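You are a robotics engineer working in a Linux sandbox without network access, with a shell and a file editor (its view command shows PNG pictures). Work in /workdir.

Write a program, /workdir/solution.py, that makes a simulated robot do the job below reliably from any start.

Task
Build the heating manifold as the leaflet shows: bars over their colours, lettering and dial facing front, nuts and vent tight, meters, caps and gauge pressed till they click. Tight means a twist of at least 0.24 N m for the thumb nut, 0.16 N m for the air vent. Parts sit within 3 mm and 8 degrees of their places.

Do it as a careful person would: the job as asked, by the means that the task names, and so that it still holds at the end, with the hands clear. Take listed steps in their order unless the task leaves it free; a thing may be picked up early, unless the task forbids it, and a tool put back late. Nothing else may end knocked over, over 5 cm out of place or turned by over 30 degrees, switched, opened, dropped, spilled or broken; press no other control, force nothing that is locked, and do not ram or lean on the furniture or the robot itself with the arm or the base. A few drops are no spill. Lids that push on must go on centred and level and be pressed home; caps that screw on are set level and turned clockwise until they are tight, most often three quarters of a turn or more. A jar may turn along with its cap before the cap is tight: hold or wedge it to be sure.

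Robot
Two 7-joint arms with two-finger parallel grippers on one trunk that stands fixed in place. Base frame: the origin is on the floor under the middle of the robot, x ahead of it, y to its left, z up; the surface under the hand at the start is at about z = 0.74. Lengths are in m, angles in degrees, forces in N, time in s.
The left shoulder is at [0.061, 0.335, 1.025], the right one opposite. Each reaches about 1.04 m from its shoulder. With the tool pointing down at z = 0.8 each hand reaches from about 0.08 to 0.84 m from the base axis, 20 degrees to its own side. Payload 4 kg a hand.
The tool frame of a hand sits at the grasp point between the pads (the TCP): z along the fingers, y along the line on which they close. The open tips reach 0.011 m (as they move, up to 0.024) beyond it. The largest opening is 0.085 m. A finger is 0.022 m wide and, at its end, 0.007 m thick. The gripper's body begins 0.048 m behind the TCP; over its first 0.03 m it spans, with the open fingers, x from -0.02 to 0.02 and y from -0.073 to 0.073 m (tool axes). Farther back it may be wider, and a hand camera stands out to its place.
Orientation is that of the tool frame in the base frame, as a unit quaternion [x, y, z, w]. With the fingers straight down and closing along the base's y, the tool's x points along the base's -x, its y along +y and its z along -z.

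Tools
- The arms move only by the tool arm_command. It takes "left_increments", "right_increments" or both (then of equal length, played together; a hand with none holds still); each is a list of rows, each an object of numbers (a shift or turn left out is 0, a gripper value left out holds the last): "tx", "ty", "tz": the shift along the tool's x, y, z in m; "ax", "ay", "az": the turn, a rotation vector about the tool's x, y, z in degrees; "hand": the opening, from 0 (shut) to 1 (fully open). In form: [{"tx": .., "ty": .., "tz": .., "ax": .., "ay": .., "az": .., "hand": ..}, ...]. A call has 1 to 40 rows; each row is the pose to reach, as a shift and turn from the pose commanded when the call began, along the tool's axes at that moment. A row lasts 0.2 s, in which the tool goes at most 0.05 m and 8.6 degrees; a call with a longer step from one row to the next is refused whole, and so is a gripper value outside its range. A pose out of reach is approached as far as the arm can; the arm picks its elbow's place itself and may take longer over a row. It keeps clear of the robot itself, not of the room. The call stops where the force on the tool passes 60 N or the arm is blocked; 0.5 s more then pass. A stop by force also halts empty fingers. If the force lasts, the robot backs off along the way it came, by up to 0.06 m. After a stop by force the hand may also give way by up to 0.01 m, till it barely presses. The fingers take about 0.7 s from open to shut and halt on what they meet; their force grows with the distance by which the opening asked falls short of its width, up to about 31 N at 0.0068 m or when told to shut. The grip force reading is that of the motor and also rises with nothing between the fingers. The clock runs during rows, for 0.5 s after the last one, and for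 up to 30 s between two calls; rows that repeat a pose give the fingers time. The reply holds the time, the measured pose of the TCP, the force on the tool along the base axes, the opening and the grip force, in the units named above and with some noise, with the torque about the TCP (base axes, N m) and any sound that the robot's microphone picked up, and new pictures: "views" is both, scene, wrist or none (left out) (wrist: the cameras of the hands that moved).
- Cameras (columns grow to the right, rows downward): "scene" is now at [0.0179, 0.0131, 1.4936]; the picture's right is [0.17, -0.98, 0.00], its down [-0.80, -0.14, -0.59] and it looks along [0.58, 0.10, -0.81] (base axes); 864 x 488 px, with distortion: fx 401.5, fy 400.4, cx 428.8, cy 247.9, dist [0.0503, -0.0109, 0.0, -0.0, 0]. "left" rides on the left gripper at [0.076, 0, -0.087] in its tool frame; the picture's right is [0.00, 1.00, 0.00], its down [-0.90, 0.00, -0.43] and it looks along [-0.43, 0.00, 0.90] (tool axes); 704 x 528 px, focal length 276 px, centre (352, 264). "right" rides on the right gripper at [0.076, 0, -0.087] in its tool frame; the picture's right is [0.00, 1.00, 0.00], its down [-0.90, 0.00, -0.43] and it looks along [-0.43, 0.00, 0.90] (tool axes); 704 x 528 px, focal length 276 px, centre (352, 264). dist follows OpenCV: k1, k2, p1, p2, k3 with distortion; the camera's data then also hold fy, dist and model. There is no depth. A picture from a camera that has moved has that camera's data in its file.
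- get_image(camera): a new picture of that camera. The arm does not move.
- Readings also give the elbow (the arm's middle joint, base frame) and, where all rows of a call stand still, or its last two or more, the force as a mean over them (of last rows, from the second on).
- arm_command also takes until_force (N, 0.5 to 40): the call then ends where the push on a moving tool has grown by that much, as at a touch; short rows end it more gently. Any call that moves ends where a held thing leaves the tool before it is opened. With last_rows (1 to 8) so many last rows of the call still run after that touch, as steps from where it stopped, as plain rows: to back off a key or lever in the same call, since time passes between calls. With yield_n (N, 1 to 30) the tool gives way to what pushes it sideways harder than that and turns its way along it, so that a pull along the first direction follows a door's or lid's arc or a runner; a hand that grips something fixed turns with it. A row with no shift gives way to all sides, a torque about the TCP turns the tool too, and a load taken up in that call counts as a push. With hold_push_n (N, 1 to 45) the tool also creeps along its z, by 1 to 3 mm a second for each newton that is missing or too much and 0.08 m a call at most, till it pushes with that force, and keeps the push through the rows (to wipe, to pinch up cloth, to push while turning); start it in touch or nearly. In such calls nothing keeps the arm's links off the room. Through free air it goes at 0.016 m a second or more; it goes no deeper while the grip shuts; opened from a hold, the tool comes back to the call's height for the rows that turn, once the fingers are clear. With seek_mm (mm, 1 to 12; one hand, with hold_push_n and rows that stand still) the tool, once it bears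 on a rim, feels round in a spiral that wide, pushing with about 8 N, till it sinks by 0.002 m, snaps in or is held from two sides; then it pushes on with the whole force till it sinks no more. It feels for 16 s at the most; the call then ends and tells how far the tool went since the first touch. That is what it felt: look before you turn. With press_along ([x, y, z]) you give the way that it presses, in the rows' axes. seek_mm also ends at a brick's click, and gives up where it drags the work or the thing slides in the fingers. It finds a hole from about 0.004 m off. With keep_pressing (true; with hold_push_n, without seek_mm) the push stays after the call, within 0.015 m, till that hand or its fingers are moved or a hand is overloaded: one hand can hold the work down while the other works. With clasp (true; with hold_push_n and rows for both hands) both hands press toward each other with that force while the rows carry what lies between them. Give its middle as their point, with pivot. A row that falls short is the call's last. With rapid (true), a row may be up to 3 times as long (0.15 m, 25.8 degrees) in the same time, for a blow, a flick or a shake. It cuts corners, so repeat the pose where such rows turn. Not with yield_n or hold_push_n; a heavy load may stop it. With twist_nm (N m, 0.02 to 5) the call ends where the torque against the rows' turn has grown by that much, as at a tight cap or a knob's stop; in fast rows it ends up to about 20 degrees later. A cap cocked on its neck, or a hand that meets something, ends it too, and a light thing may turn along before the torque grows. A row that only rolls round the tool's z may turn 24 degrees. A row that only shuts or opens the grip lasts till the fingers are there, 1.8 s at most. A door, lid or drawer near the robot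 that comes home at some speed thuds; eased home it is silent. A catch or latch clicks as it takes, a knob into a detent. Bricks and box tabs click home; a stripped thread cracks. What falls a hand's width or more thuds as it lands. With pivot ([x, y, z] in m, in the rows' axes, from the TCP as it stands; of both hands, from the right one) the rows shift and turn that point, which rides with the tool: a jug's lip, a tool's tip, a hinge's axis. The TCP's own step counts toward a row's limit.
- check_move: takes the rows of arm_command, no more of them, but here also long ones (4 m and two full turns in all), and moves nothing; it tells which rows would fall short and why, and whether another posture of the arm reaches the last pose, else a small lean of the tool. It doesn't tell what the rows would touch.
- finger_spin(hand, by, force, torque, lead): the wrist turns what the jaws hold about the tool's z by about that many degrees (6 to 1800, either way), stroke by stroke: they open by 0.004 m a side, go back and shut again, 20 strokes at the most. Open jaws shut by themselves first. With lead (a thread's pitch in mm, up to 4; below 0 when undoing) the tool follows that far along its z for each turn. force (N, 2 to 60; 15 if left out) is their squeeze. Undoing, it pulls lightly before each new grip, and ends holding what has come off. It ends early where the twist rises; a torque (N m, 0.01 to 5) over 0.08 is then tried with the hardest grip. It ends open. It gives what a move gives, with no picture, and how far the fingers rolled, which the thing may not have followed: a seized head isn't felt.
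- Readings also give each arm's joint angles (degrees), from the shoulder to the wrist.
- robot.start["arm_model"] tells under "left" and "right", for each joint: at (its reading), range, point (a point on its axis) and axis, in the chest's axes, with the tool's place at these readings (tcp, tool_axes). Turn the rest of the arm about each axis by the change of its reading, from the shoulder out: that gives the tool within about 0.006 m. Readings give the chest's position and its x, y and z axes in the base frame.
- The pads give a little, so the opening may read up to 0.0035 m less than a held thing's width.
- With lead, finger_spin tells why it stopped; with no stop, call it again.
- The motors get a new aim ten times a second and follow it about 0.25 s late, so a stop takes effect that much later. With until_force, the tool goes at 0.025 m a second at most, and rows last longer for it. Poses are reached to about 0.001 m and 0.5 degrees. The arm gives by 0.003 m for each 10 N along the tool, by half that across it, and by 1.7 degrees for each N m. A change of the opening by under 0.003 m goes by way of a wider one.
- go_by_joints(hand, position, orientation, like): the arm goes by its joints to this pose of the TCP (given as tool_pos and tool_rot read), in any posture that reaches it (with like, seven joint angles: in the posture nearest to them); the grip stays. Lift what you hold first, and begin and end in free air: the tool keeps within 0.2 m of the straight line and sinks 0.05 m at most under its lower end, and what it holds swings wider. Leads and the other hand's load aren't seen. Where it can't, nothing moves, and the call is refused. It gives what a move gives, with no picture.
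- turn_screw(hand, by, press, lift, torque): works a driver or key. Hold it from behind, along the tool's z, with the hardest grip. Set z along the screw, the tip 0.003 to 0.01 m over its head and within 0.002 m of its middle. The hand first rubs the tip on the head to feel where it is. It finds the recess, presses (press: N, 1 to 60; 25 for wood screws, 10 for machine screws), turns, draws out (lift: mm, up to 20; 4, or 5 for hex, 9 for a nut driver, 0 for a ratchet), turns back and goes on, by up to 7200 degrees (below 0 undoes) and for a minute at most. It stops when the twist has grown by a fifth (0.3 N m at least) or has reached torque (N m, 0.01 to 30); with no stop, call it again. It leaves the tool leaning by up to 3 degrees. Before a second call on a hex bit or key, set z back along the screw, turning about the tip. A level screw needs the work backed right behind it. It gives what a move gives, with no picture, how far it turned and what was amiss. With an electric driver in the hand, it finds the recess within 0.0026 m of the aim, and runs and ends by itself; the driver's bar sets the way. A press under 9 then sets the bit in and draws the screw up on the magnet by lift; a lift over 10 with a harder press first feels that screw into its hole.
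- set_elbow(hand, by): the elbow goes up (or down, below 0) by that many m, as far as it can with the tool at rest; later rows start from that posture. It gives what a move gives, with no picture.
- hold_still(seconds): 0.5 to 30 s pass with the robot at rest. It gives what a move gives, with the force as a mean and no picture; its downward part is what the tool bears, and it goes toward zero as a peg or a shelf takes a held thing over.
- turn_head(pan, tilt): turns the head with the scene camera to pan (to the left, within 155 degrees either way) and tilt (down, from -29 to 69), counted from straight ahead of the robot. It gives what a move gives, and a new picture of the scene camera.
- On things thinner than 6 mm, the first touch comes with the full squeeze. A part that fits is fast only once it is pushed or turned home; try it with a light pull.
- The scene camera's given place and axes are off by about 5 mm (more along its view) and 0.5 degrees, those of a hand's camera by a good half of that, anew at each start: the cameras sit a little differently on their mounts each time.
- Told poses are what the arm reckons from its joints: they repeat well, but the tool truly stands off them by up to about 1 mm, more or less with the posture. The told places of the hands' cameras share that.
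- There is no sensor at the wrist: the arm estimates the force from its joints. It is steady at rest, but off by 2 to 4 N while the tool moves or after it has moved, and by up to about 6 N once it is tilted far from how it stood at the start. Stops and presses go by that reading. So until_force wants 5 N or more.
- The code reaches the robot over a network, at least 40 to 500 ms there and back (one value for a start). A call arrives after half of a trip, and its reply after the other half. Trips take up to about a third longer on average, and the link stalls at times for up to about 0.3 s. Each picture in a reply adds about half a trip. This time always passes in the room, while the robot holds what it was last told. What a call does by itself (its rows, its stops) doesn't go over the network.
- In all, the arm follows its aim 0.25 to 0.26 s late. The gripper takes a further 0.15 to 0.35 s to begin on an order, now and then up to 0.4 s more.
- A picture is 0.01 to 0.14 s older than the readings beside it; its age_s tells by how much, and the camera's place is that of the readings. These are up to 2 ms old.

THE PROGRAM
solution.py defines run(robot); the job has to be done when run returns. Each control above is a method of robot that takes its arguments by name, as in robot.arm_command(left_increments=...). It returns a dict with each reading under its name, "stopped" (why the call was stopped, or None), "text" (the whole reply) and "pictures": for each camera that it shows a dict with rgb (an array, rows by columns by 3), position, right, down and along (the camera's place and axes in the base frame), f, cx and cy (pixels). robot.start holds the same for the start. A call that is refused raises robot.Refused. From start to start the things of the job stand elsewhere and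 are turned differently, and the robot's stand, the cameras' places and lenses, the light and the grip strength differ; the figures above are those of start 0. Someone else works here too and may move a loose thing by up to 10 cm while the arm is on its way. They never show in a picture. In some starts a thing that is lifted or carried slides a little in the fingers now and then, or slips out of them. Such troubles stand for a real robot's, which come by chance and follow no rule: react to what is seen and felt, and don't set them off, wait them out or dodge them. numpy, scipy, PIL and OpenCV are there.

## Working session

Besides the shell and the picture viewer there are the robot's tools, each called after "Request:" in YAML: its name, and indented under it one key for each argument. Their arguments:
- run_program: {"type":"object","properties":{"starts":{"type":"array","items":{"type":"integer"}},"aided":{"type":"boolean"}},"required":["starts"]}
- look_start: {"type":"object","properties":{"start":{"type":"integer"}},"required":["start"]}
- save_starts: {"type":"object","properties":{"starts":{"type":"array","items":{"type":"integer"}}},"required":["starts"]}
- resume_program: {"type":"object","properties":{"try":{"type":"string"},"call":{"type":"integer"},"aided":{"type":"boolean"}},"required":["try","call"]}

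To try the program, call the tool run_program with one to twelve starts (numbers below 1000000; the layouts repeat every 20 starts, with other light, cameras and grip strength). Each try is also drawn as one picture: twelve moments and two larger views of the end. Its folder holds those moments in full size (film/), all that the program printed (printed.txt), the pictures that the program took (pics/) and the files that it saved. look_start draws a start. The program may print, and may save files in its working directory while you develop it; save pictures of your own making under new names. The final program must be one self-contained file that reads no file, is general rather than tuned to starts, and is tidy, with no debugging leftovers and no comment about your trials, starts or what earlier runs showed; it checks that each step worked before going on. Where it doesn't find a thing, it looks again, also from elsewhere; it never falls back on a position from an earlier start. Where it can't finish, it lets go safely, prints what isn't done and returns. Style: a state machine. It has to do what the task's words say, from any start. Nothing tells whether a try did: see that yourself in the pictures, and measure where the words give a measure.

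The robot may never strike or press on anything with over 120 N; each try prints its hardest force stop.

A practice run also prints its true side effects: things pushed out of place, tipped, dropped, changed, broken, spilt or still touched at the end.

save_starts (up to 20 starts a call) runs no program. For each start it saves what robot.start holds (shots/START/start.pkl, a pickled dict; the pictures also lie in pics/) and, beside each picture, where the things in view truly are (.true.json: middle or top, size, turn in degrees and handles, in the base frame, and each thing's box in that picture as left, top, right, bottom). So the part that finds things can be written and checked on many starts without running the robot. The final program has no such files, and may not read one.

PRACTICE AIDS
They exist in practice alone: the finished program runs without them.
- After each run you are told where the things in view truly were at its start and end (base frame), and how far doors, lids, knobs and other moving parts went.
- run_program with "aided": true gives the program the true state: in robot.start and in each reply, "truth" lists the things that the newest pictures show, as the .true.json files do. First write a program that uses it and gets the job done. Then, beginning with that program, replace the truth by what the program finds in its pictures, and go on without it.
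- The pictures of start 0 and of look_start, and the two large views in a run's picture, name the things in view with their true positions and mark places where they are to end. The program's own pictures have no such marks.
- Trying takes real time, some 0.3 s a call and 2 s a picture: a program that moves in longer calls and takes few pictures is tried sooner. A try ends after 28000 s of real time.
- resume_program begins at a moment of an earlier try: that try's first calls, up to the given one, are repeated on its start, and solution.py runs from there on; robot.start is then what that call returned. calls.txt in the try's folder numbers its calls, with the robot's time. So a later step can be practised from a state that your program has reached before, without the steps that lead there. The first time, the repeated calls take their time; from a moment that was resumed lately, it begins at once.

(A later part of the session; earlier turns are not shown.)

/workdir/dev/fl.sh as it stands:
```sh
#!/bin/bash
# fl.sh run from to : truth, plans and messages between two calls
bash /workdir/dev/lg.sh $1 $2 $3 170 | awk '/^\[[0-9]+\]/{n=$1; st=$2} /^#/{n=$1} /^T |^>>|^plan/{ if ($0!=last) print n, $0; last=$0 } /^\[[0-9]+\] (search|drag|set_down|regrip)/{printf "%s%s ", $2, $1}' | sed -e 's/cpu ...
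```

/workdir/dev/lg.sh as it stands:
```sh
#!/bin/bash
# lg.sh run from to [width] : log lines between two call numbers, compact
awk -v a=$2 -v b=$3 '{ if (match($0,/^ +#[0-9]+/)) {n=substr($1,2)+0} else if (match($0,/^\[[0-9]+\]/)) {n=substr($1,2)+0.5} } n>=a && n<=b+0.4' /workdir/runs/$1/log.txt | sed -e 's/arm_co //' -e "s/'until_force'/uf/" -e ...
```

```bash
cd /workdir && sed -n 1,330p src/g_machine.py
```

```text
# ----------------------------------------------------------------------------
# The state machine. Each state is a method that returns the next one.
# ----------------------------------------------------------------------------

MOST_TRIES = 12          # setbacks and extra moves in one job
PITCH = 1.25             # of the threads


class Builder:
    def __init__(self, robot):
        self.robot = robot
        self.arms = [Arm(robot, side) for side in ("left", "right")]
        self.bench, self.jobs = Bench(), leaflet_jobs()
        self.arm, self.job, self.plan = self.arms[0], None, None
        self.calibrated = False
        self.held = None        # the pose of the carried part in the tool's frame
        self.inside = False     # the fingers are at a part
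        self.spots = None       # where a search has yet to look
        self.clues = []         # where it begins
        self.suspect = None     # what it may have found
        self.failed = []        # arms and tool poses at which this job has met a setback
        self.tries = 0

    def run(self, state):
        while state:
            try:
                state = state()
            except Setback as setback:
                print(f"{self.job.name if self.job else 'survey'}: {setback}")
                self.tries += 1
                state = self.recover if self.tries < MOST_TRIES + 3 else self.finish

    # -- getting to know the bench

    def survey(self):
        """Find the leaflet and the bracket with the head camera."""
        for arm in self.arms:
            self.park(arm)
        for pan, tilt in ((0, 52), (15, 45), (-15, 58)):
            picture = self.arm.call("turn_head", pan=pan, tilt=tilt)["pictures"]["scene"]
            view = View(picture, camera_place(picture), [(gripper_shape(FULL_OPENING), arm.tool) for arm in self.arms])
            sights, spots = [(view, view.clear())], dots(range(200, 1000, 6), range(-750, 750, 6), [BENCH_Z])
            for bracket in candidates(sights, BRACKET, turns(BRACKET, 5), spots, 0.65):
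                for leaflet in candidates(sights, LEAFLET, [pose()], spots[spots[:, 0] > bracket[0, 3] + 80], 0.6):
                    seeds = [leaflet @ pose(0, y) for y in range(-200, 201, 25)]
                    self.bench.leaflet = best_fit([view], LEAFLET.shape, seeds, (10, 20), 16)[0]
                    self.bench.bracket.place = bracket
                    return self.calibrate
        raise Setback("the bracket or the leaflet is not in sight")

    def calibrate(self):
        """Look round with each hand, and learn from the bracket just where its camera sits."""
        bench, overviews, all_views = self.bench, [], []
        for arm in self.arms[::-1]:
            self.use(arm)
            tools = [bench.leaflet @ tool_pose(x, arm.sign * 320, 300, 180, lean) for x, lean in ((-400, 0), (-150, -8))]
            middle = bench.bracket.place[:3, 3]
            for winding, lean, aside in ((180, -20, 20), (110, 20, 0), (50, 0, 0), (260, 15, 0)):
                tools.append(tool_pose(*middle, heading(middle - arm.shoulder) + winding, lean) @ pose(aside, 0, -185))
            views = [self.picture(tool) for tool in tools]
            nearby = candidates([(view, view.clear()) for view in views[2:]], BRACKET,
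                                [bench.bracket.place @ pose(yaw=yaw) for yaw in np.arange(-6, 6.1, 1.5)],
                                dots(range(-42, 43, 3), range(-42, 43, 3), [0]), 0.6)
            if not nearby:
                raise Setback("the bracket is not where it was seen")
            terms = [(view, lambda x, view=view: inv(view.place @ pose(*x[:6])) @ nearby[0] @ pose(*x[6:]))
                     for view in views]
            x, quality = align(BRACKET.shape, terms, (3, 3, 4, 0.15, 0.15, 0.15, 10, 10, 3, 2), 20)
            if quality < 0.5:
                raise Setback(f"the {arm.side} camera could not be set true")
            bench.bracket.place = raised(nearby[0] @ pose(*x[6:]), -x[8])
            arm.mount = arm.mount @ pose(*x[:6])
            arm.datum[2] += x[8]
            arm.read(arm.reply)
            for view in views:
                view.place = raised(view.place @ pose(*x[:6]), -x[8])
            overviews.append(views[1])
            all_views = views[2:] + all_views + views[:2]
        leaflets = candidates([(view, view.clear()) for view in overviews], LEAFLET, [bench.leaflet],
                              dots(range(-36, 37, 2), range(-20, 21, 2), [0]), 0.6)
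        if leaflets:
            bench.leaflet = fit(overviews, LEAFLET.shape, leaflets[0], (5, 5), 5)[0]
        bench.find_missing(overviews)
        for view in all_views:
            bench.notice(view)
        self.calibrated = True
        return self.choose

    def search(self):
        """Look at the next spot for what is lacking."""
        bench, views = self.bench, []
        spot, winding = self.spots.pop(0)
        for view in self.views_around(spot, BENCH_Z + 160, (winding, winding - 100)):
            views.append(view)
            bench.find_missing([view])
            bench.check_rack(view, self.lacking())
            bench.notice(view)
            if not self.lacking() & bench.astray:
                return self.choose
        if bench.bracket not in bench.missing:
            finds = [bench.find_perched(views, part, spot, 130) for part in self.lacking() & bench.astray]
            score, self.suspect = max(finds, key=lambda find: find[0])
            if score > 0.42:
                return self.examine
        return self.choose

    def examine(self):
        """Look closely and from all sides at what may be a fallen part."""
        bench, part, spot = self.bench, self.suspect.kind.part, self.suspect.middle()
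        views = []
        for view in self.views_around(spot, spot[2] + max(80, part.shape.radius), (80, 180, 280)):
            views.append(view)
            bench.notice(view)
        if part in self.lacking():
            score, thing = bench.find_perched(views, part, spot, 30, [self.suspect.upright_frame()])
            if score > 0.52:
                for view in views:
                    thing = thing.right_way_round(view, [thing])
                bench.things.append(thing.perched())
            else:
                bench.mirages.append((part, spot))
        return self.choose

    # -- one part after the other

    def choose(self):
        """Decide what comes next."""
        bench = self.bench
        self.job, self.plan = next((job for job in self.jobs if not job.done), None), None
        if not self.job or self.tries >= MOST_TRIES:
            return self.finish
        if not self.calibrated:
            return self.survey
        if not bench.missing and not self.lacking():
            self.spots, self.clues = None, []
        elif self.spots is None:
            self.spots = self.search_spots()
        if self.spots:
            return self.search
        bench.missing = [thing for thing in bench.missing if apart(thing.place, NOWHERE) < 1]
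        if self.job.thing:
            return self.inspect
        taken = [job.thing for job in self.jobs]
        things = [thing for thing in bench.located() if thing.kind.part is self.job.kind and thing not in taken]
        things.sort(key=lambda thing: (not thing.kind.righting and thing.holder is not thing,
                                       apart(thing.place, self.seat_place())))
        in_the_way = [other for other in bench.loose() for thing in things
                      if apart(other.place, thing.place) < other.kind.shape.radius + thing.kind.shape.radius + 15]
        for thing in things + in_the_way:
            self.plan = self.plan_move(thing, self.arms)
            if self.plan:
                return self.approach
        self.tries += 3
        self.spots = self.search_spots()
        raise Setback(f"no {self.job.kind.name} " + ("can be taken hold of" if things else "is in sight"))

    def approach(self):
        """Go over the part and see just where it is."""
        bench, plan, thing = self.bench, self.plan, self.plan.thing
        self.use(plan.arm)
        for extra in (0, 50):
            view = self.picture(raised(self.hover(plan), extra))
            shown = [other for other in ([] if thing.holder else bench.notice(view))
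                     if other.kind.part is thing.kind.part and norm(other.middle() - thing.middle()) < 15]
            if shown:
                thing = shown[0]
                break
            if thing not in bench.things:
                return self.miss(thing)
            place = bench.match(view, thing, (3, 3, 0))
            if place is not None:
                thing.place = place
                break
        else:
            return self.miss(thing)
        if thing.kind.part is GAUGE and GAUGE in bench.astray:
            self.look_at_dial(thing)
        self.plan = self.plan_move(thing, [self.arm])
        if not self.plan:
            raise Setback(f"the {thing.kind.name} is out of this hand's reach")
        return self.grasp if self.plan.grip.width else self.drag

    def drag(self):
        """Draw a part away from what hems it in."""
        arm, plan = self.arm, self.plan
        tool = plan.thing.place @ plan.grip.place
        self.travel(self.hover(plan))
        arm.grip(0)
        self.inside = True
        expect_free(arm.line(raised(tool, 8), 10))
        arm.line(raised(tool, -8), 2.5, until_force=6)
        arm.line(plan.goal @ inv(plan.thing.place) @ arm.tool, 3, hold_push_n=7)
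        plan.thing.place, self.failed = plan.goal, []
        self.tries += 1
        self.withdraw()
        return self.choose

    def grasp(self):
        arm, plan = self.arm, self.plan
        self.enter(15)
        held = squeezed(inv(arm.tool) @ plan.thing.place, plan.grip)
        if plan.rough:
            self.bench.astray.add(plan.thing.kind.part)
            top = carry(plan.thing.place, plan.thing.kind.shape.corners)[:, 2].max()
            arm.line(self.bench.way_out(plan.thing, top, 7) @ raised(arm.tool, 1), 4, until_force=10)
            expect_free(arm.line(raised(arm.tool, 15), 4, until_force=14))
        self.held = held
        self.bench.things.remove(plan.thing)
        expect_free(arm.line(raised(arm.tool, 22), 8))
        self.tries += bool(plan.result)
        return self.set_down if plan.result else self.carry

    def carry(self):
        """Bring the part over its seat, and see how it and the manifold lie."""
        job, plan = self.job, self.plan
        for extra, reach in ((22, 4), (50, 10)):
            view = self.picture(raised(plan.goal @ inv(self.held), job.entry + extra))
            self.follow_slide(view)
            change = self.bench.track(view, self.base(), reach, [(job.kind.shape, self.arm.tool @ self.held)])
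            if change is not None:
                plan.goal = change @ plan.goal
                return self.seat
        self.miss_manifold()
        raise Setback("the manifold is not where it was")

    def seat(self):
        arm, job, plan = self.arm, self.job, self.plan
        if not self.lower(job.entry, job.short) and not (self.tries % 3 and "two sides" in str(arm.reply["stopped"])):
            expect_free(arm.line(raised(arm.tool, job.entry), 8))
            self.tries += 1
            if self.tries % 3:
                return self.carry
            self.bench.astray.add(job.kind)
            self.miss_manifold()
            raise Setback("it does not go on")
        self.held = None
        self.set_on(Thing(job.kind, plan.goal))
        return self.press if job.clicks else self.release

    def press(self):
        """Push the part home, harder at each further try."""
        if not self.arm.clicked:
            self.arm.line(raised(self.arm.tool, -9), 1.5, until_force=min(18 + 8 * self.tries, 38))
        return self.release

    def tighten(self):
        """Run the part down with a light grip; then turn it with the hardest, past the point where the fingers slip."""
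        job, swing, grip = self.job, self.plan.swing, self.plan.grip
        height = max(0.0, (job.thing.place - self.seat_place())[2, 3])
        strokes = int(np.ceil((height + 0.3) / PITCH * 180 / swing))
        job.turning, idle = True, [0.0]
        for _ in range(strokes):
            self.turn(swing, grip.opening)
            idle.append(self.turn(-swing, grip.width - 3.5, height / strokes))
        swing = min(swing, 45)
        for _ in range(5):
            self.turn(swing, grip.opening)
            twists = sorted(self.turn(yaw, 0) for yaw in np.linspace(swing, -swing, 9)[1:])
            if np.mean(twists[-4:]) - np.median(idle) >= job.twist:
                job.fast = True
                return self.release
        raise Setback("it does not get tight")

    def release(self):
        self.withdraw()
        self.job.fast |= self.job.clicks and self.arm.clicked
        return self.inspect

    def inspect(self):
        """Look at the part on its seat. Where a doubt remains, or it isn't fast yet, the fingers go back to it."""
        job, bench = self.job, self.bench
        seen = None
        for view in self.views_of(job.thing):
            place = bench.match(view, job.thing, (2, 2, 3), (0, 7, 13))
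            if place is not None:
                seen = place
                if apart(place, job.thing.place) < 2.6 and abs(place - job.thing.place)[2, 3] < 3.5:
                    job.sure = True
                    break
        else:
            if seen is not None and job.turning:
                job.thing.place, job.fast = seen, job.fast and self.tries > 2
                self.tries += 1
            elif seen is not None and not (job.fast and job.clicks) and self.tries < 6:
                job.thing.place, job.thing = seen, None
                raise Setback("it does not sit as it should")
        if not job.fast or not job.sure:
            return self.regrip if self.tries < MOST_TRIES else self.finish
        job.done, self.tries, self.failed = True, 0, []
        return self.choose

    def regrip(self):
        """Take hold of the part where it sits: to screw it down, to try it with a light pull or to feel that it is there."""
        job = self.job
        planner = Planner(self.bench, self.arms, job.thing, self.failed)
        self.plan = planner.to_turn() if job.twist else planner.in_place()
        if not self.plan:
            raise Setback("no hand can get at it")
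        job.thing.place = self.plan.goal
        self.use(self.plan.arm)
        arm = self.arm
        place = self.bench.match(self.picture(self.hover(self.plan)), job.thing, (2, 2, 0))
        if place is not None:
            job.thing.place = place
        try:
            self.enter(0)
        except Setback:
            if place is None:
                self.miss(job.thing)
                job.thing = None
            raise
        job.sure, arm.clicked = True, False
        if job.twist and not job.fast:
            return self.tighten
        if job.clicks and not job.fast:
            self.tries += 1
            job.fast = bool(arm.line(raised(arm.tool, 4), 0.8, until_force=6)["stopped"])
            return self.release if job.fast else self.press
        return self.release

    def set_down(self):
        """Stand the part on the bench, or put it back where it came from."""
        plan = self.plan
        entry = 13 if plan.result.holder else 5
        self.follow_slide(self.picture(raised(plan.goal @ inv(self.held), entry + 20)))
        self.lower(entry, beyond=2.0 if plan.result.holder else 0.3)
        self.held = None
        self.bench.things.append(plan.result)
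        self.withdraw()
        return self.choose
```

```bash
cd /workdir && sed -n 331,600p src/g_machine.py; cat dev/mk.py; cat dev/h_mix.py
```

```text
    # -- when a step has gone wrong, and the end

    def recover(self):
        """Get the hand free, with the part put back if it still has it."""
        arm, plan, job = self.arm, self.plan, self.job
        if self.held is not None:
            arm.grip(0)
            if self.holds():
                self.failed.append((arm, plan.goal @ plan.grip.place))
                plan.goal, plan.result = plan.thing.place, plan.thing
                return self.set_down
            held, self.held = self.held, None
            self.bench.astray.add(plan.thing.kind.part)
            if not plan.result and alike(arm.tool @ held, plan.goal, job.entry + 8, 30):
                self.set_on(Thing(job.kind, plan.goal))
                self.clues += [arm.tool[:3, 3], plan.thing.place[:3, 3]]
            else:
                self.clues += list(np.linspace(arm.tool[:3, 3], plan.thing.place[:3, 3], 3))
            self.spots, self.inside = None, False
        elif plan:
            self.failed.append((arm, plan.thing.place @ plan.grip.place))
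            if self.inside and (plan.rough or plan.thing.holder is plan.thing):
                self.bench.mirages += [(plan.thing.kind.part, plan.thing.middle())] * (len(self.failed) > 2)
                self.miss(plan.thing)
        self.withdraw()
        return self.choose

    def finish(self):
        """Let go, move the hands clear and tell what isn't done."""
        try:
            if self.held is not None:
                self.arm.line(raised(self.arm.tool, BENCH_Z - self.arm.tool[2, 3]), 5, until_force=6)
                self.held = None
            if self.inside:
                self.withdraw()
            for arm in self.arms:
                self.park(arm)
        except Setback as setback:
            print(f"The hands could not be parked: {setback}")
        undone = [job.name for job in self.jobs if not job.done]
        print("Not done: " + ", ".join(undone) if undone else "The manifold is built.")

    # -- bookkeeping

    def base(self):
        """What carries the present job's part."""
        return self.job.base.thing if self.job.base else self.bench.bracket

    def seat_place(self):
        return self.base().place @ self.job.seat

    def plan_move(self, thing, arms):
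        job, planner = self.job, Planner(self.bench, arms, thing, self.failed)
        if thing.kind.part is not job.kind:
            return planner.aside()
        return planner.next_move(raised(self.seat_place(), job.thread), job.entry)

    def set_on(self, thing):
        job = self.job
        job.thing, job.fast, job.turning, job.sure = thing, not job.clicks and not job.twist, False, False
        thing.holder = self.bench.bracket
        self.bench.things.append(thing)

    def lacking(self):
        """The kinds of which fewer parts are known than the leaflet calls for."""
        wanted, known = [job.kind for job in self.jobs], [thing.kind.part for thing in self.bench.things]
        return {kind for kind in wanted if known.count(kind) < wanted.count(kind)}

    def miss(self, thing):
        """Note that a part is not where it was."""
        bench = self.bench
        print(f"{self.job.name}: the {thing.kind.name} is not where it was")
        if thing.holder and thing.holder.kind is STAND and thing.kind not in bench.astray:
            bench.missing.append(thing.holder)
        elif thing in bench.things:
            bench.things.remove(thing)
            bench.missing += [bench.rack] * (thing.holder is bench.rack)
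        bench.astray.add(thing.kind.part)
        self.tries += 1
        self.clues.insert(0, thing.place[:3, 3])
        self.spots = None
        return self.choose

    def miss_manifold(self):
        self.bench.missing.append(self.bench.bracket)
        self.clues, self.spots = [self.bench.bracket.place[:3, 3]], None

    def search_spots(self):
        """Places to look at, each with the hand's winding: the clues, then the whole bench from two sides."""
        bench = self.bench
        area = list(carry(bench.leaflet, dots((-400, -240, -100), (-500, -260, 0, 240, 460), [0])))
        if self.clues:
            area += list(carry(bench.bracket.place, dots((-60, 60), [0], [0])))
        area.sort(key=lambda spot: norm(spot - (self.clues or [self.arm.tool[:3, 3]])[0]))
        return [(spot, 180) for spot in self.clues + area] + [(spot, 280) for spot in area]

    # -- motions

    def use(self, arm):
        for other in self.arms:
            if other is not arm or arm.twisted():
                self.park(other)
        self.arm = arm

    def park(self, arm):
        """Let an arm wait high at its own side."""
        if not arm.parked:
            self.arm, self.inside = arm, False
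            self.travel(tool_pose(350, self.bench.leaflet[1, 3] + arm.sign * 400, BENCH_Z + 330, 180))
            arm.raise_elbow()
            if arm.twisted():
                arm.untwist()
            arm.parked = True

    def travel(self, target, **options):
        """Move the working arm clear of everything on the bench; a part is carried low, with room to swing."""
        arm, bench, loaded = self.arm, self.bench, self.held is not None
        load = gripper_shape(FULL_OPENING).skin
        if loaded:
            load = np.vstack([carry(pose(pitch=swing) @ self.held, self.plan.thing.kind.shape.skin) for swing in (-7, 7)])
        body = np.vstack([gripper_shape(round(arm.width)).skin, load])
        relief = cv2.dilate(bench.relief(), cv2.getStructuringElement(cv2.MORPH_ELLIPSE, (7, 7)))
        unknown = 145 if bench.missing else 38 if self.spots or not loaded else 0
        relief = np.maximum(relief, BENCH_Z + unknown)

        def clearance(tool):
            points = carry(tool, body)
            return tool[2, 3] + (relief[tuple(cells(points).T[::-1])] - points[:, 2]).max() + 12

        depth = bench.leaflet[0, 3] - 20 - (0.7 * self.plan.thing.kind.shape.radius if loaded else 0)
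        arm.travel(target, clearance, None if loaded else BENCH_Z + 140, depth, **options)

    def picture(self, target):
        self.travel(target, views="wrist")
        return self.arm.view()

    def views_around(self, spot, height, windings):
        """Pictures of a spot by the nearer hand, one for each winding."""
        self.use(self.arms[0 if spot[1] > 0 else 1])
        x, y = max(spot[0], 380), spot[1]
        outward = np.array([x, y]) - self.arm.shoulder[:2]
        for winding in windings:
            yield self.picture(tool_pose(x, y, height, heading(outward) + winding, -15 * (norm(outward) > 420)))

    def look_at_dial(self, thing):
        """Tell from the side which way a gauge that has been astray faces."""
        tools = [tool_pose(*thing.middle() + [0, 0, 70], yaw_of(thing.place) + side, 10) for side in (90, -90)]
        seen = thing.right_way_round(self.picture(min(tools, key=lambda tool: abs(self.arm.winding(tool) - 180))), [thing])
        thing.kind, thing.place = seen.kind, seen.place

    def views_of(self, thing):
        """Pictures of a part on the manifold: the last one taken, if any, then two from other sides."""
        if self.arm.side in self.arm.reply.get("pictures", {}):
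            yield self.arm.view()
        self.use(self.arms[0 if thing.place[1, 3] > 0 else 1])
        for winding in (110, 250):
            yaw = heading(thing.place[:3, 3] - self.arm.shoulder) + winding
            view = self.picture(tool_pose(*thing.place[:3, 3] + [0, 0, 90], yaw))
            if self.bench.track(view, self.base(), 10) is None:
                self.miss_manifold()
                raise Setback("the manifold is not where it was")
            yield view

    @staticmethod
    def hover(plan):
        return plan.thing.place @ plan.grip.place @ pose(z=-reach_in(plan.thing.kind, plan.grip) - 20)

    def enter(self, rise):
        """Put the fingers round the part and close them, in a pose from which the hand can still rise."""
        arm, plan = self.arm, self.plan
        thing, grip = plan.thing, plan.grip
        higher = raised(thing.place @ grip.place, rise)
        tool = raised(arm.within_reach(higher, (higher @ grip.pinch())[:3, 3])[0], -rise)
        if apart(arm.tool, self.hover(plan)) > 15 or not alike(arm.tool, self.hover(plan), 80, 12):
            self.travel(self.hover(plan))
        arm.grip(grip.opening)
        self.inside = True
        expect_free(arm.line(tool @ pose(z=-reach_in(thing.kind, grip)), 20))
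        arm.line(tool, 5, until_force=12)
        if not alike(arm.tool, tool, 3.5, 5):
            raise Setback("the fingers met something")
        arm.grip(0)
        self.check_hold()

    def holds(self):
        width = self.plan.grip.width
        return abs(self.arm.width - width) < (max(width - 6, 4) if self.plan.rough else 4)

    def check_hold(self):
        if not self.holds():
            raise Setback(f"the fingers are {self.arm.width:.0f} mm apart, and not on the part")

    def follow_slide(self, view):
        """See how far the part has slid in the fingers."""
        self.check_hold()
        pinch = self.plan.grip.pinch()
        shape = self.plan.thing.kind.shape.moved(inv(pinch) @ self.held)
        start = self.arm.tool @ pinch
        spread = (2, 0.4, 2, 0, 2.5)
        seeds = [raised(start, -drop) for drop in (0, 5, 10, 15)] + [start @ pose(x) for x in (-6, 6)]
        fits = [fit([view], shape, seed, spread, 4) for seed in seeds]
        place, quality = max(fits, key=lambda result: result[1] + 0.08 * (result is fits[0]))
        if place is not fits[0][0]:
            place, quality = fit([view], shape, place, spread, 4)
        slide = inv(start) @ place
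        if quality > 0.4 and (abs(slide[0, 3]) > 1.6 or abs(slide[2, 3]) > 2 or tilt_of(slide) > 3.5):
            self.held = pinch @ slide @ inv(pinch) @ self.held

    def lower(self, entry, short=4.5, beyond=2.0):
        """Let the part down to its goal, feeling for the way in if it meets a rim; tells whether it got there."""
        arm, goal = self.arm, self.plan.goal
        arm.clicked = False
        above, below = raised(goal, entry + 3), raised(goal, -beyond)
        expect_free(arm.line(above @ inv(self.held), 10, above[:3, 3]))
        arm.line(below @ inv(self.held), 2.5, goal[:3, 3], until_force=8)
        self.check_hold()
        if not arm.clicked and (arm.tool @ self.held - goal)[2, 3] > short and entry > 5:
            arm.follow([arm.tool] * 5, hold_push_n=12, seek_mm=4, press_along=(-arm.tool[2, :3]).tolist(), views="wrist")
            self.follow_slide(arm.view())
        return arm.clicked or (arm.tool @ self.held - goal)[2, 3] < short + 1

    def turn(self, yaw, opening, sink=0.0):
        """Set the fingers, swing the hand round the part's axis to this yaw and tell the twist that it meets there.

        The motion is taken from where the hand stands: a part that bends it aside must not be steered against.
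        """
        arm, grip, thing = self.arm, self.plan.grip, self.job.thing
        here = wrap(yaw_of(inv(thing.place) @ arm.tool @ inv(grip.place)))
        tools = [thing.place @ pose(z=-share * sink, yaw=here + share * (yaw - here)) @ grip.place
                 for share in np.linspace(0, 1, int(abs(yaw - here) / (8 if opening else 4)) + 2)]
        tools = [arm.within_reach(tool, (tool @ grip.pinch())[:3, 3])[0] for tool in tools]
        expect_free(arm.follow([arm.tool @ inv(tools[0]) @ tool for tool in tools], opening))
        thing.place = raised(thing.place, -sink)
        if opening < grip.width:
            self.check_hold()
        return arm.reply[arm.side + "_ft_torque"][2]

    def withdraw(self):
        """Let go, back out along the fingers, rise clear of everything and open wide for a picture."""
        arm, plan = self.arm, self.plan
        if self.inside:
            arm.grip(max(plan.grip.opening, arm.width))
            arm.line(arm.tool @ pose(z=-reach_in(plan.thing.kind, plan.grip)), 8)
            self.inside = False
        self.travel(raised(arm.tool, 15))
        arm.grip(FULL_OPENING, views="wrist")


def run(robot):
    builder = Builder(robot)
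    builder.run(builder.choose)
"""mk.py [final] [ck=path] [state=name] [hook=file]"""
import sys,glob
src=''.join(open(f).read() for f in sorted(glob.glob('/workdir/src/[a-z]_*.py')))
if 'final' not in sys.argv:
    cfg=dict(a.split('=',1) for a in sys.argv[1:])
    if 'ck' in cfg: cfg['ck']=sorted(glob.glob('/workdir/runs/'+cfg['ck']+'*'))[0]; print(cfg['ck'])
    hook=open('/workdir/dev/'+cfg['hook']).read() if 'hook' in cfg else ''
    src+=open('/workdir/dev/tail.py').read().replace('__CFG__',repr(cfg)).replace('__HOOK__',hook)
open('/workdir/solution.py','w').write(src); compile(src,'s','exec')
import random
DROP = dict(done=set(), drag=set(), armed=None, searches=0, rng=None)
_carry0, _follow0, _search0, _choose1, _move0, _seton0 = Builder.carry, Arm.follow, Builder.search, Builder.choose, Builder.plan_move, Builder.set_on
def rng(self):
    if DROP['rng'] is None: DROP['rng'] = random.Random(int(self.bench.bracket.place[0, 3]) + int(CFG.get('seed', 0)))
    return DROP['rng']
def carry_(self):
    chance = dict(e.split(':') for e in CFG.get('p', '').split(',') if e)
    p = next((float(v) for k, v in chance.items() if k in self.job.name), 0 if 'bar' in self.job.name else float(CFG.get('rest', 0.3)))
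    if self.job.name not in DROP['done']:
        DROP['done'].add(self.job.name); DROP['searches'] = 0
        if rng(self).random() < p: DROP['armed'], DROP['left'] = self, rng(self).randrange(3, 30)
    return _carry0(self)
def follow_(self, poses, opening=None, **options):
    b = DROP['armed']
    if b is None: return _follow0(self, poses, opening, **options)
    if DROP['left'] >= len(poses) and 'views' not in options:
        DROP['left'] -= len(poses); return _follow0(self, poses, opening, **options)
    DROP['armed'] = None
    k = DROP['left'] if DROP['left'] < len(poses) else rng(b).randrange(len(poses))
    poses = (poses + [poses[-1]] * 3)[:k + 3]; rows = []
    for i, tool in enumerate(poses[:40]):
        step = inv(self.tool) @ tool; turn = Rotation.from_matrix(step[:3, :3]).as_rotvec(degrees=True)
        rows.append(dict(zip(("tx", "ty", "tz", "ax", "ay", "az"), map(float, [*step[:3, 3] / 1000, *turn]))))
        if i >= k - 2: rows[-1]['hand'] = min(1.0, (b.plan.grip.width + 6) / 85)
    self.call("arm_command", **{self.side + "_increments": rows})
    self.grip(0)
    LOG('>> HOOK drop', b.job.name, np.round(poses[k][:3, 3]).tolist())
    raise Setback('slip')
def skip(self, why):
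    if 'bar' in self.job.name: print('HOOK skip', self.job.name, why); raise StopIteration
    print('HOOK skip', self.job.name, why); self.jobs.remove(self.job); self.tries, self.failed, self.spots, self.clues = 0, [], None, []
    DROP['searches'] = 0
def search_(self):
    DROP['searches'] += 1
    if DROP['searches'] > 9 and self.job.name in DROP['done']:
        skip(self, 'not found'); return self.choose
    return _search0(self)
def choose_(self):
    if self.job and self.job in self.jobs and self.tries >= 11: skip(self, 'tries')
    return _choose1(self)
def move_(self, thing, arms):
    key = (self.job.name, thing.kind.name)
    if key not in DROP['drag'] and not thing.holder:
        DROP['drag'].add(key)
        if rng(self).random() < float(CFG.get('drag', 0)) * (3 if thing.kind.righting else 1): DROP['want'] = key
    if DROP.get('want') == key:
        plan = Planner(self.bench, arms, thing, self.failed).to_drag()
        if plan:
            if len(arms) == 1: DROP['want'] = None; LOG('>> HOOK drag', thing.kind.name, xyz(thing.place), 'to', xyz(plan.goal))
            return plan
    return _move0(self, thing, arms)
def seton_(self, thing):
    _seton0(self, thing)
    if self.job.twist and not CFG.get('tight'): self.job.fast = True
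def print(*a): LOG('>>', *a); ('HOOK skip' in str(a[0]) or 'Traceback' in str(a[0]) or str(a[0]).startswith(('Not done', 'The man'))) and _print(*a)
Builder.carry, Arm.follow, Builder.search, Builder.choose, Builder.plan_move, Builder.set_on = carry_, follow_, search_, choose_, move_, seton_
```

```bash
cd /workdir && cat dev/fk.sh dev/pv.py; cat /tmp/t34.py; cat dev/lib.py; cat dev/tail.py; ls runs | tail -15
```

```text
#!/bin/bash
# fk.sh run from to pattern : like fl.sh, only truth lines that match
bash /workdir/dev/fl.sh $1 $2 $3 140 | awk -v p="$4" '!/T [a-z]/ || $0 ~ "T .*" p'
"""pv.py width run:call ... -> /tmp/a.png ; first picture at or after each call"""
exec(open('/workdir/dev/lib.py').read())
W=int(sys.argv[1]); ims=[]
for a in sys.argv[2:]:
    run,k=a.split(':'); run=glob.glob('/workdir/runs/'+run.replace('_','_start'))[0].split('/')[-1]; P=pics(run); k=min(c for c in P if c>=int(k))
    im=cv2.imread(P[k][0])[:440]; im=cv2.resize(im,(W,W*440//704),interpolation=cv2.INTER_AREA); cv2.putText(im,f'{run[9:]}:{k}',(2,12),0,0.45,(0,255,255),1); ims.append(im)
n=1500//W
while len(ims)>n and len(ims)%n: ims.append(ims[0]*0)
cv2.imwrite('/tmp/a.png',np.vstack([np.hstack(ims[i:i+n]) for i in range(0,len(ims),n)]))
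"""debug find_perched at an examine: run call"""
exec(open('/workdir/dev/lib.py').read())
run,n=sys.argv[1],int(sys.argv[2])
B=_U(open(glob.glob(f'/workdir/runs/{run}/ck/{n:04d}_examine.pk')[0],'rb')).load(); b=B.bench
part,spot=B.suspect.kind.part,B.suspect.middle(); print(part.name,B.suspect.kind.name,spot,tilt_of(B.suspect.place))
calls=[c for c in pics(run) if c>n][:3]; views=[pview(run,c,B)[0] for c in calls]
known=b.shapes(); solids=known+[(LEAFLET.shape,b.leaflet)]; scans=[Scan(v,solids) for v in views]; reach=30
spots = np.random.default_rng(0).uniform((-reach, -reach, 0), (reach, reach, 1), (1000 * reach, 3)) + [*spot[:2], 0]
tops = cv2.dilate(b.relief(), np.ones((9, 9)))[tuple(cells(spots).T[::-1])] + 35
spots[:, 2] = BENCH_Z + 8 + spots[:, 2] * (tops - BENCH_Z - 8)
res=[]
for seed in hunt(scans,part,spots)+[B.suspect.upright_frame()]:
    place, quality = fit_part(views, part, seed, (3, 3, 3, 10 * bool(part.repeat), 10, 10), known)
    seen, hits = np.array([scan.colours(part, place[None])[:, 0] for scan in scans]).T
    skin, thing = carry(place, part.shape.skin), resting(part, place)
    gaps=[skin[:, 2].min() - BENCH_Z]+[shape.gap(carry(inv(where), skin)).min() for shape, where in solids]
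    k=np.argmin(gaps)
    print('q%.2f c%.2f'%(quality,hits.sum()/max(seen.sum(),.5)),seen,'gap %.1f'%gaps[k],(['bench']+[t.kind.name for t in b.located()]+['leaflet'])[k],thing.kind.name,thing.middle().round(),round(tilt_of(thing.place)))
    res.append((quality*hits.sum()/max(seen.sum(),.5),place))
best=max(res,key=lambda r:r[0])[1]
cv2.imwrite('/tmp/a.png',np.vstack([cv2.resize(draw(v,[(part.shape,best)],2,40,known),(700,int(700*draw(v,[(part.shape,best)],2,40,known).shape[0]/draw(v,[(part.shape,best)],2,40,known).shape[1]))) for v in views[:2]]))
import glob,pickle,sys,time,json,re,os,builtins
exec(''.join(open(f).read() for f in sorted(glob.glob('/workdir/src/[a-z]_*.py'))))
sys.path.insert(0,'/workdir/dev')
from sv import load,grid as sheet
np.set_printoptions(suppress=True,precision=2,linewidth=170)
builtins._G=globals()
KINDS={v.name:v for v in list(globals().values())+FALLEN if isinstance(v,Kind)}
def mkview(l,mount=None,tint=None,block=()):
    tag,side,p,tool,w,truth=l
    if side=='scene': v=View(p,camera_place(p),block)
    else:
        t=frame((camera_place(p)@inv(MOUNT))[:3,:3],tool[:3,3])
        v=View(p,t@(MOUNT if mount is None else mount),[(gripper_shape(round(w),False),t)],tint); v.tool=t
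    v.rgb=np.ascontiguousarray(p['rgb']); v.tag=tag; v.side=side
    return v
def xyz(T): return np.r_[T[:3,3],wrap(yaw_of(T))]
def draw(view,items,scale=2,crop=None,blockers=()):
    im=cv2.resize(view.rgb[:,:,::-1],None,fx=scale,fy=scale,interpolation=cv2.INTER_CUBIC).copy(); U=[]
    for shape,place in items:
        if not shape.drawn: continue
        _,uv,_=view.outline(shape,inv(view.place)@place,blockers); U.append(uv)
        for u in (uv+0.5)*scale-0.5: cv2.circle(im,tuple(np.round(u*16).astype(int)),10,(0,255,0),-1,cv2.LINE_AA,4)
    if crop is not None and sum(map(len,U)):
        U=np.vstack(U); lo=np.maximum((U.min(0)-crop)*scale,0).astype(int); hi=((U.max(0)+crop)*scale).astype(int); im=im[lo[1]:hi[1],lo[0]:hi[0]]
    return im
def records(): return pickle.load(open('/workdir/dev/ds.pk','rb'))
def rview(r):
    p=json.load(open(r['file'][:-3]+'json')); p['rgb']=cv2.imread(r['file'])[:,:,::-1].copy()
    t=frame((camera_place(p)@inv(MOUNT))[:3,:3],r['pos'])
    v=View(p,t@r['mount'],[(gripper_shape(round(r['width']),False),t)],r['tint']); v.tool=t; v.rgb=p['rgb']; return v
def rbench(r):
    b=Bench(); b.missing=[]; b.leaflet=r['leaflet']; T=lambda g,h=None:[Thing(globals()[n],p.copy(),h) for n,p in r[g] if n!='STAND']
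    b.bracket.place=r['manifold'][0][1]; b.things=[b.bracket]+T('manifold',b.bracket)[1:]+T('holders')+T('stock',b.rack)+T('loose'); return b
class _U(pickle.Unpickler):
    def persistent_load(s,i): return None if i in('robot','reply') else KINDS[i]
def ck(run,call):
    """builder at the last checkpoint at or before a call"""
    fs=sorted((f for f in glob.glob(f'/workdir/runs/{run}/ck/*.pk') if int(os.path.basename(f)[:4])<=call),key=lambda f:(os.path.basename(f)[:4],os.path.getmtime(f)))
    B=_U(open(fs[-1],"rb")).load(); B.bench.mirages=getattr(B.bench,"mirages",[]); return B
def pics(run):
    """call -> (file, side, told position, width)"""
    d='/workdir/runs/'+run; fs=[f for f in sorted(glob.glob(d+'/pics/*.png'),key=lambda f:int(os.path.basename(f).split('_')[0])) if 'scene' not in f and not os.path.basename(f).startswith('000')]
    out={}
    for l in open(d+'/log.txt'):
        m=re.search(r"#(\d+) t\d+ arm_co (\w).*'views'.*-> (\[.*?\]) w([\d.]+)",l)
        if m: out[int(m[1])]=(fs[len(out)],m[2],eval(m[3]),float(m[4]))
    return out
def pview(run,call,b=None):
    f,side,pos,w=pics(run)[call]; b=b or ck(run,call-1); arm=b.arms[side=='r']
    v=rview(dict(file=f,pos=np.array(pos)-arm.datum,mount=arm.mount,width=w,tint=arm.bench_tint)); return v,b


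# ---- development harness
import pickle, os, time, io, traceback
CFG = dict(__CFG__)
class Proxy:
    def __init__(s, robot, n): s._r, s.n, s.start, s.Refused, s.last = robot, n, robot.start, robot.Refused, None
    def __getattr__(s, name):
        f = getattr(s._r, name)
        def g(**k):
            s.n += 1
            try: r = f(**k)
            except s._r.Refused as e:
                LOG(f'   #{s.n} {name} REFUSED {e}'); raise
            s.last = r
            side = k.get('hand') or ('left' if 'left_increments' in k else 'right')
            opt = {a: (np.round(b, 2).tolist() if isinstance(b, (list, float)) else b) for a, b in k.items() if 'increments' not in a and a not in ('hand', 'position', 'orientation', 'like')}
            rows = k.get(side + '_increments')
            extra = [l for l in r['text'].split('\n') if l.split(':')[0] not in r and l.strip() and not l.startswith(('time_s', 'stopped'))]
            other = {a: b for a, b in r.items() if not a.startswith(('left', 'right', 'chest', 'head', 'time_s', 'text', 'pictures', 'truth', 'stopped'))}
            if r.get('truth'): TRUTH(r['truth'])
            if side + '_tool_pos' in r:
                LOG(f"   #{s.n} t{r['time_s']:.0f} {name[:6]} {side[0]} n{len(rows or [])} {opt} -> {np.round(1000*np.array(r[side+'_tool_pos']),1).tolist()} w{1000*r[side+'_gripper_width']:.1f} F{r[side+'_ft_force']} g{r[side+'_finger_force']:.0f} T{r[side+'_ft_torque'][2]} j3,7 {r[side+'_joint angles'][2]:.0f},{r[side+'_joint angles'][6]:.0f} ey{1000*r[side+'_elbow'][1]:.0f} {(r['stopped'] or '').split('; the commanded')[0].replace('the force on the tool changed by as much as was asked','TOUCH').replace('stopped in row','@')} {other or ''} {extra or ''}")
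            return r
        return g
_SEEN = []
def TRUTH(t):
    things = t['things'] if isinstance(t, dict) and 'things' in t else t
    if isinstance(things, dict): things = [x for v in things.values() for x in (v['things'] if isinstance(v, dict) else v)]
    for x in things:
        if 'centre' not in x: continue
        key = (x['name'], np.r_[1000 * np.array(x['centre']), x['yaw'], x['tilt']])
        if not any(n == key[0] and abs(v - key[1])[:3].max() < 1.5 and abs(v[4] - key[1][4]) < 2 and (abs(v[3] - key[1][3]) < 2 or 'nut' not in n and 'vent' not in n) for n, v in _SEEN):
            _SEEN.append(key); LOG('        T', key[0], np.round(key[1]).astype(int).tolist())
_LOGF = []
def LOG(*a):
    if not _LOGF: _LOGF.append(open('log.txt', 'w'))
    _print(*a, file=_LOGF[0], flush=True)
_print = print
def print(*a):
    _print(*a); LOG('>>', *a)
def xyz(T): return np.round(np.r_[T[:3, 3], wrap(yaw_of(T)), tilt_of(T)], 1).tolist()
KINDS = {v.name: v for v in list(globals().values()) + FALLEN if isinstance(v, Kind)}
class Pk(pickle.Pickler):
    def persistent_id(s, o):
        if isinstance(o, Proxy): return 'robot'
        if isinstance(o, Kind): return o.name
        if isinstance(o, dict) and 'pictures' in o: return 'reply'
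    def reducer_override(s, o):
        if isinstance(o, type) and globals().get(o.__name__) is o and o.__name__ in ('Builder', 'Arm', 'Bench', 'Thing', 'Job', 'Plan', 'View', 'Shape', 'Prism', 'Grip', 'Way', 'Sign'):
            return eval, (f"__import__('builtins')._G['{o.__name__}']",)
        return NotImplemented
def unpk(path, robot):
    import builtins; builtins._G = globals()
    class U(pickle.Unpickler):
        def persistent_load(s, i): return robot if i == 'robot' else None if i == 'reply' else KINDS[i]
    return U(open(path, 'rb')).load()
def wrap_state(name):
    f = getattr(Builder, name)
    def g(self, *a):
        os.makedirs('ck', exist_ok=True)
        with open(f'ck/{self.robot.n:04d}_{name}.pk', 'wb') as o: Pk(o).dump(self)
        t = time.process_time(); LOG(f'[{self.robot.n}] {name} {self.job.name if self.job else ""}')
        r = f(self, *a)
        if name in ('choose', 'approach', 'regrip') and self.job and self.plan and self.plan.arm:
            p = self.plan; c = p.arm.coordinates(p.thing.place @ p.grip.place)
            LOG('     plan', self.job.name, p.arm.side, p.thing.kind.name, xyz(p.thing.place), 'hand yaw %.0f lean %.0f' % (c[3], c[4]), 'RELAY ' + p.result.kind.name + str(xyz(p.result.place)) if p.result else '', 'cpu', round(time.process_time() - t, 1))
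        if name in ('calibrate', 'search', 'examine'):
            LOG('     ', 'lacking', [k.name for k in self.lacking()], 'missing', [t.kind.name for t in self.bench.missing], 'leaflet', xyz(self.bench.leaflet)[:2], 'datum', [round(a.datum[2], 1) for a in self.arms], 'cpu', round(time.process_time() - t, 1))
            for t in self.bench.things:
                if name == 'calibrate' or t.kind.part in self.bench.astray and t.holder in (None, t): LOG('     ', t.kind.name, xyz(t.place))
        return r
    g.__name__ = name
    setattr(Builder, name, g)
for _n in 'survey calibrate search examine choose approach drag grasp carry seat press tighten release inspect regrip set_down recover finish'.split(): wrap_state(_n)
_fit = fit
def fit(views, shape, place, *a, **k):
    r = _fit(views, shape, place, *a, **k)
    import sys as _s
    fr = _s._getframe(1)
    if fr.f_code.co_name == 'track' or 'self' in fr.f_locals and isinstance(fr.f_locals['self'], Builder): LOG('     fit', fr.f_code.co_name, 'd', xyz(inv(place) @ r[0]), 'at', xyz(r[0])[:3], 'q%.2f' % r[1])
    return r
_match = Bench.match
def match(self, view, thing, *a):
    r = _match(self, view, thing, *a)
    LOG('     match', thing.kind.name, None if r is None else xyz(inv(thing.place) @ r)[:4])
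    return r
Bench.match = match
_fp0 = Bench.find_perched
def find_perched(self, views, part, around, reach, *a):
    s, t = r = _fp0(self, views, part, around, reach, *a)
    LOG('>> hunt', reach, part.name, 's%.2f' % s, *((t.kind.name[len(part.name):], np.round(t.middle()).astype(int).tolist(), round(tilt_of(t.place))) if t else ()))
    return r
Bench.find_perched = find_perched
_choose0 = Builder.choose
def choose(self):
    if any(j.done and j.name == CFG.get("until", "").replace("_", " ") for j in self.jobs): raise StopIteration
    return _choose0(self)
Builder.choose = choose
__HOOK__
def run(robot):
    try:
        if CFG.get('ck'):
            n = int(os.path.basename(CFG['ck'])[:4]); p = Proxy(robot, n); b = unpk(CFG['ck'], p)
            state = getattr(b, CFG.get('state') or os.path.basename(CFG['ck'])[5:-3])
            fresh = leaflet_jobs()
            for j, k in zip(b.jobs, fresh):
                for a, v in vars(k).items():
                    if a not in ('base', 'thing') and (a not in vars(j) or a in ('seat', 'entry', 'clicks', 'twist', 'thread')): setattr(j, a, v)
            for arm in b.arms:
                arm.reply = robot.start
        else:
            p = Proxy(robot, 0); b = Builder(p); state = b.choose
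        b.run(state)
    except StopIteration: pass
    except Exception:
        print(traceback.format_exc())
027_start411
028_start403
029_start309
030_start12
030_start13
030_start14
030_start15
030_start16
030_start17
030_start18
030_start19
030_start400
030_start404
030_start405
030_start408
```

```bash
cd /workdir && bash dev/fk.sh 030_13 300 392 cap | cut -c1-220 | head -70
```

```text
awk: fatal: cannot open file `/workdir/runs/030_13/log.txt' for reading: No such file or directory
```

```bash
cd /workdir && bash dev/fk.sh 030_start13 300 392 cap | cut -c1-220 | head -70
```

```text
#304 >> HOOK drop cap 2 [655,37,905]
#304 >> cap 2: slip
search[307] #312 >> hunt 130 cap s0.85  on its side [617,42,771] 5
#318 >> hunt 30 cap s0.60  on its side [615,42,769] 6
[318] plan right cap on its side [615,43,752,170,5] 170 lean -7 RELAY cap on its side[430,-10,740,-150,0] 
#321 plan right cap on its side [616,42,751,169,5] 193 lean -10 RELAY cap on its side[360,80,740,150,0] 
set_down[329] [336] plan right cap on its side [360,80,740,150,0] 330 lean -45 RELAY cap[350,0,740,0,0] 
#341 plan right cap on its side [357,82,740,-3,0] 356 lean 30 RELAY cap[350,160,740,-30,0] 
set_down[350] [361] plan left cap [350,160,740,-30,0] 150 lean 0  
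#369 plan left cap [348,160,740,-0,0] 150 lean 0  
[382] >> cap 3: no cap can be taken hold of
#388 >> HOOK skip cap 3 tries
[388] plan right air vent [711,-404,745,-91,0] 179 lean 0  
#391 plan right air vent [710,-404,745,-91,0] 179 lean 0  
```

```bash
cd /workdir && cat dev/fl.sh; grep -n "^\[38[0-9]\]\|^\[37[0-9]\]\|T .*cap" runs/030_start13/log.txt | cut -c1-160 | head -50; cat /tmp/t36.py
```

```text
#!/bin/bash
# fl.sh run from to : truth, plans and messages between two calls
bash /workdir/dev/lg.sh $1 $2 $3 170 | awk '/^\[[0-9]+\]/{n=$1; st=$2} /^#/{n=$1} /^T |^>>|^plan/{ if ($0!=last) print n, $0; last=$0 } /^\[[0-9]+\] (search|drag|set_down|regrip)/{printf "%s%s ", $2, $1}' | sed -e 's/cpu.*//' -e 's/hand yaw //' -e 's/; the commanded.*//' -e 's/\.[0-9]\([],]\)/\1/g' -e 's/manifold //' -e 's/plan [a-z ]*[0-9]* \(left\|right\)/plan \1/' | awk '{k=$0; sub(/^[^ ]* /,"",k); if (k!=last) print; last=k}' | cut -c1-${4:-150}
17:        T blue valve cap [525, -188, 759, -87, 0]
576:        T blue valve cap [527, -187, 759, -87, 0]
578:        T blue valve cap [527, -187, 781, -87, 0]
581:        T blue valve cap [600, 106, 769, 174, 90]
790:[374] carry cap 2
799:[375] seat cap 2
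809:[378] press cap 2
810:[378] release cap 2
815:[382] inspect cap 2
817:[382] choose cap 2
819:[382] recover cap 3
822:[384] choose cap 3
824:[384] recover cap 3
827:[386] choose cap 3
829:[386] recover cap 3
833:[388] choose cap 3
835:[388] approach air ventcat: /tmp/t36.py: No such file or directory
```

```bash
cd /workdir && python3 dev/pv.py 500 030_13:308 030_13:314 030_13:316 030_13:382 030_13:384 030_13:386
```

```text
(no output)
```

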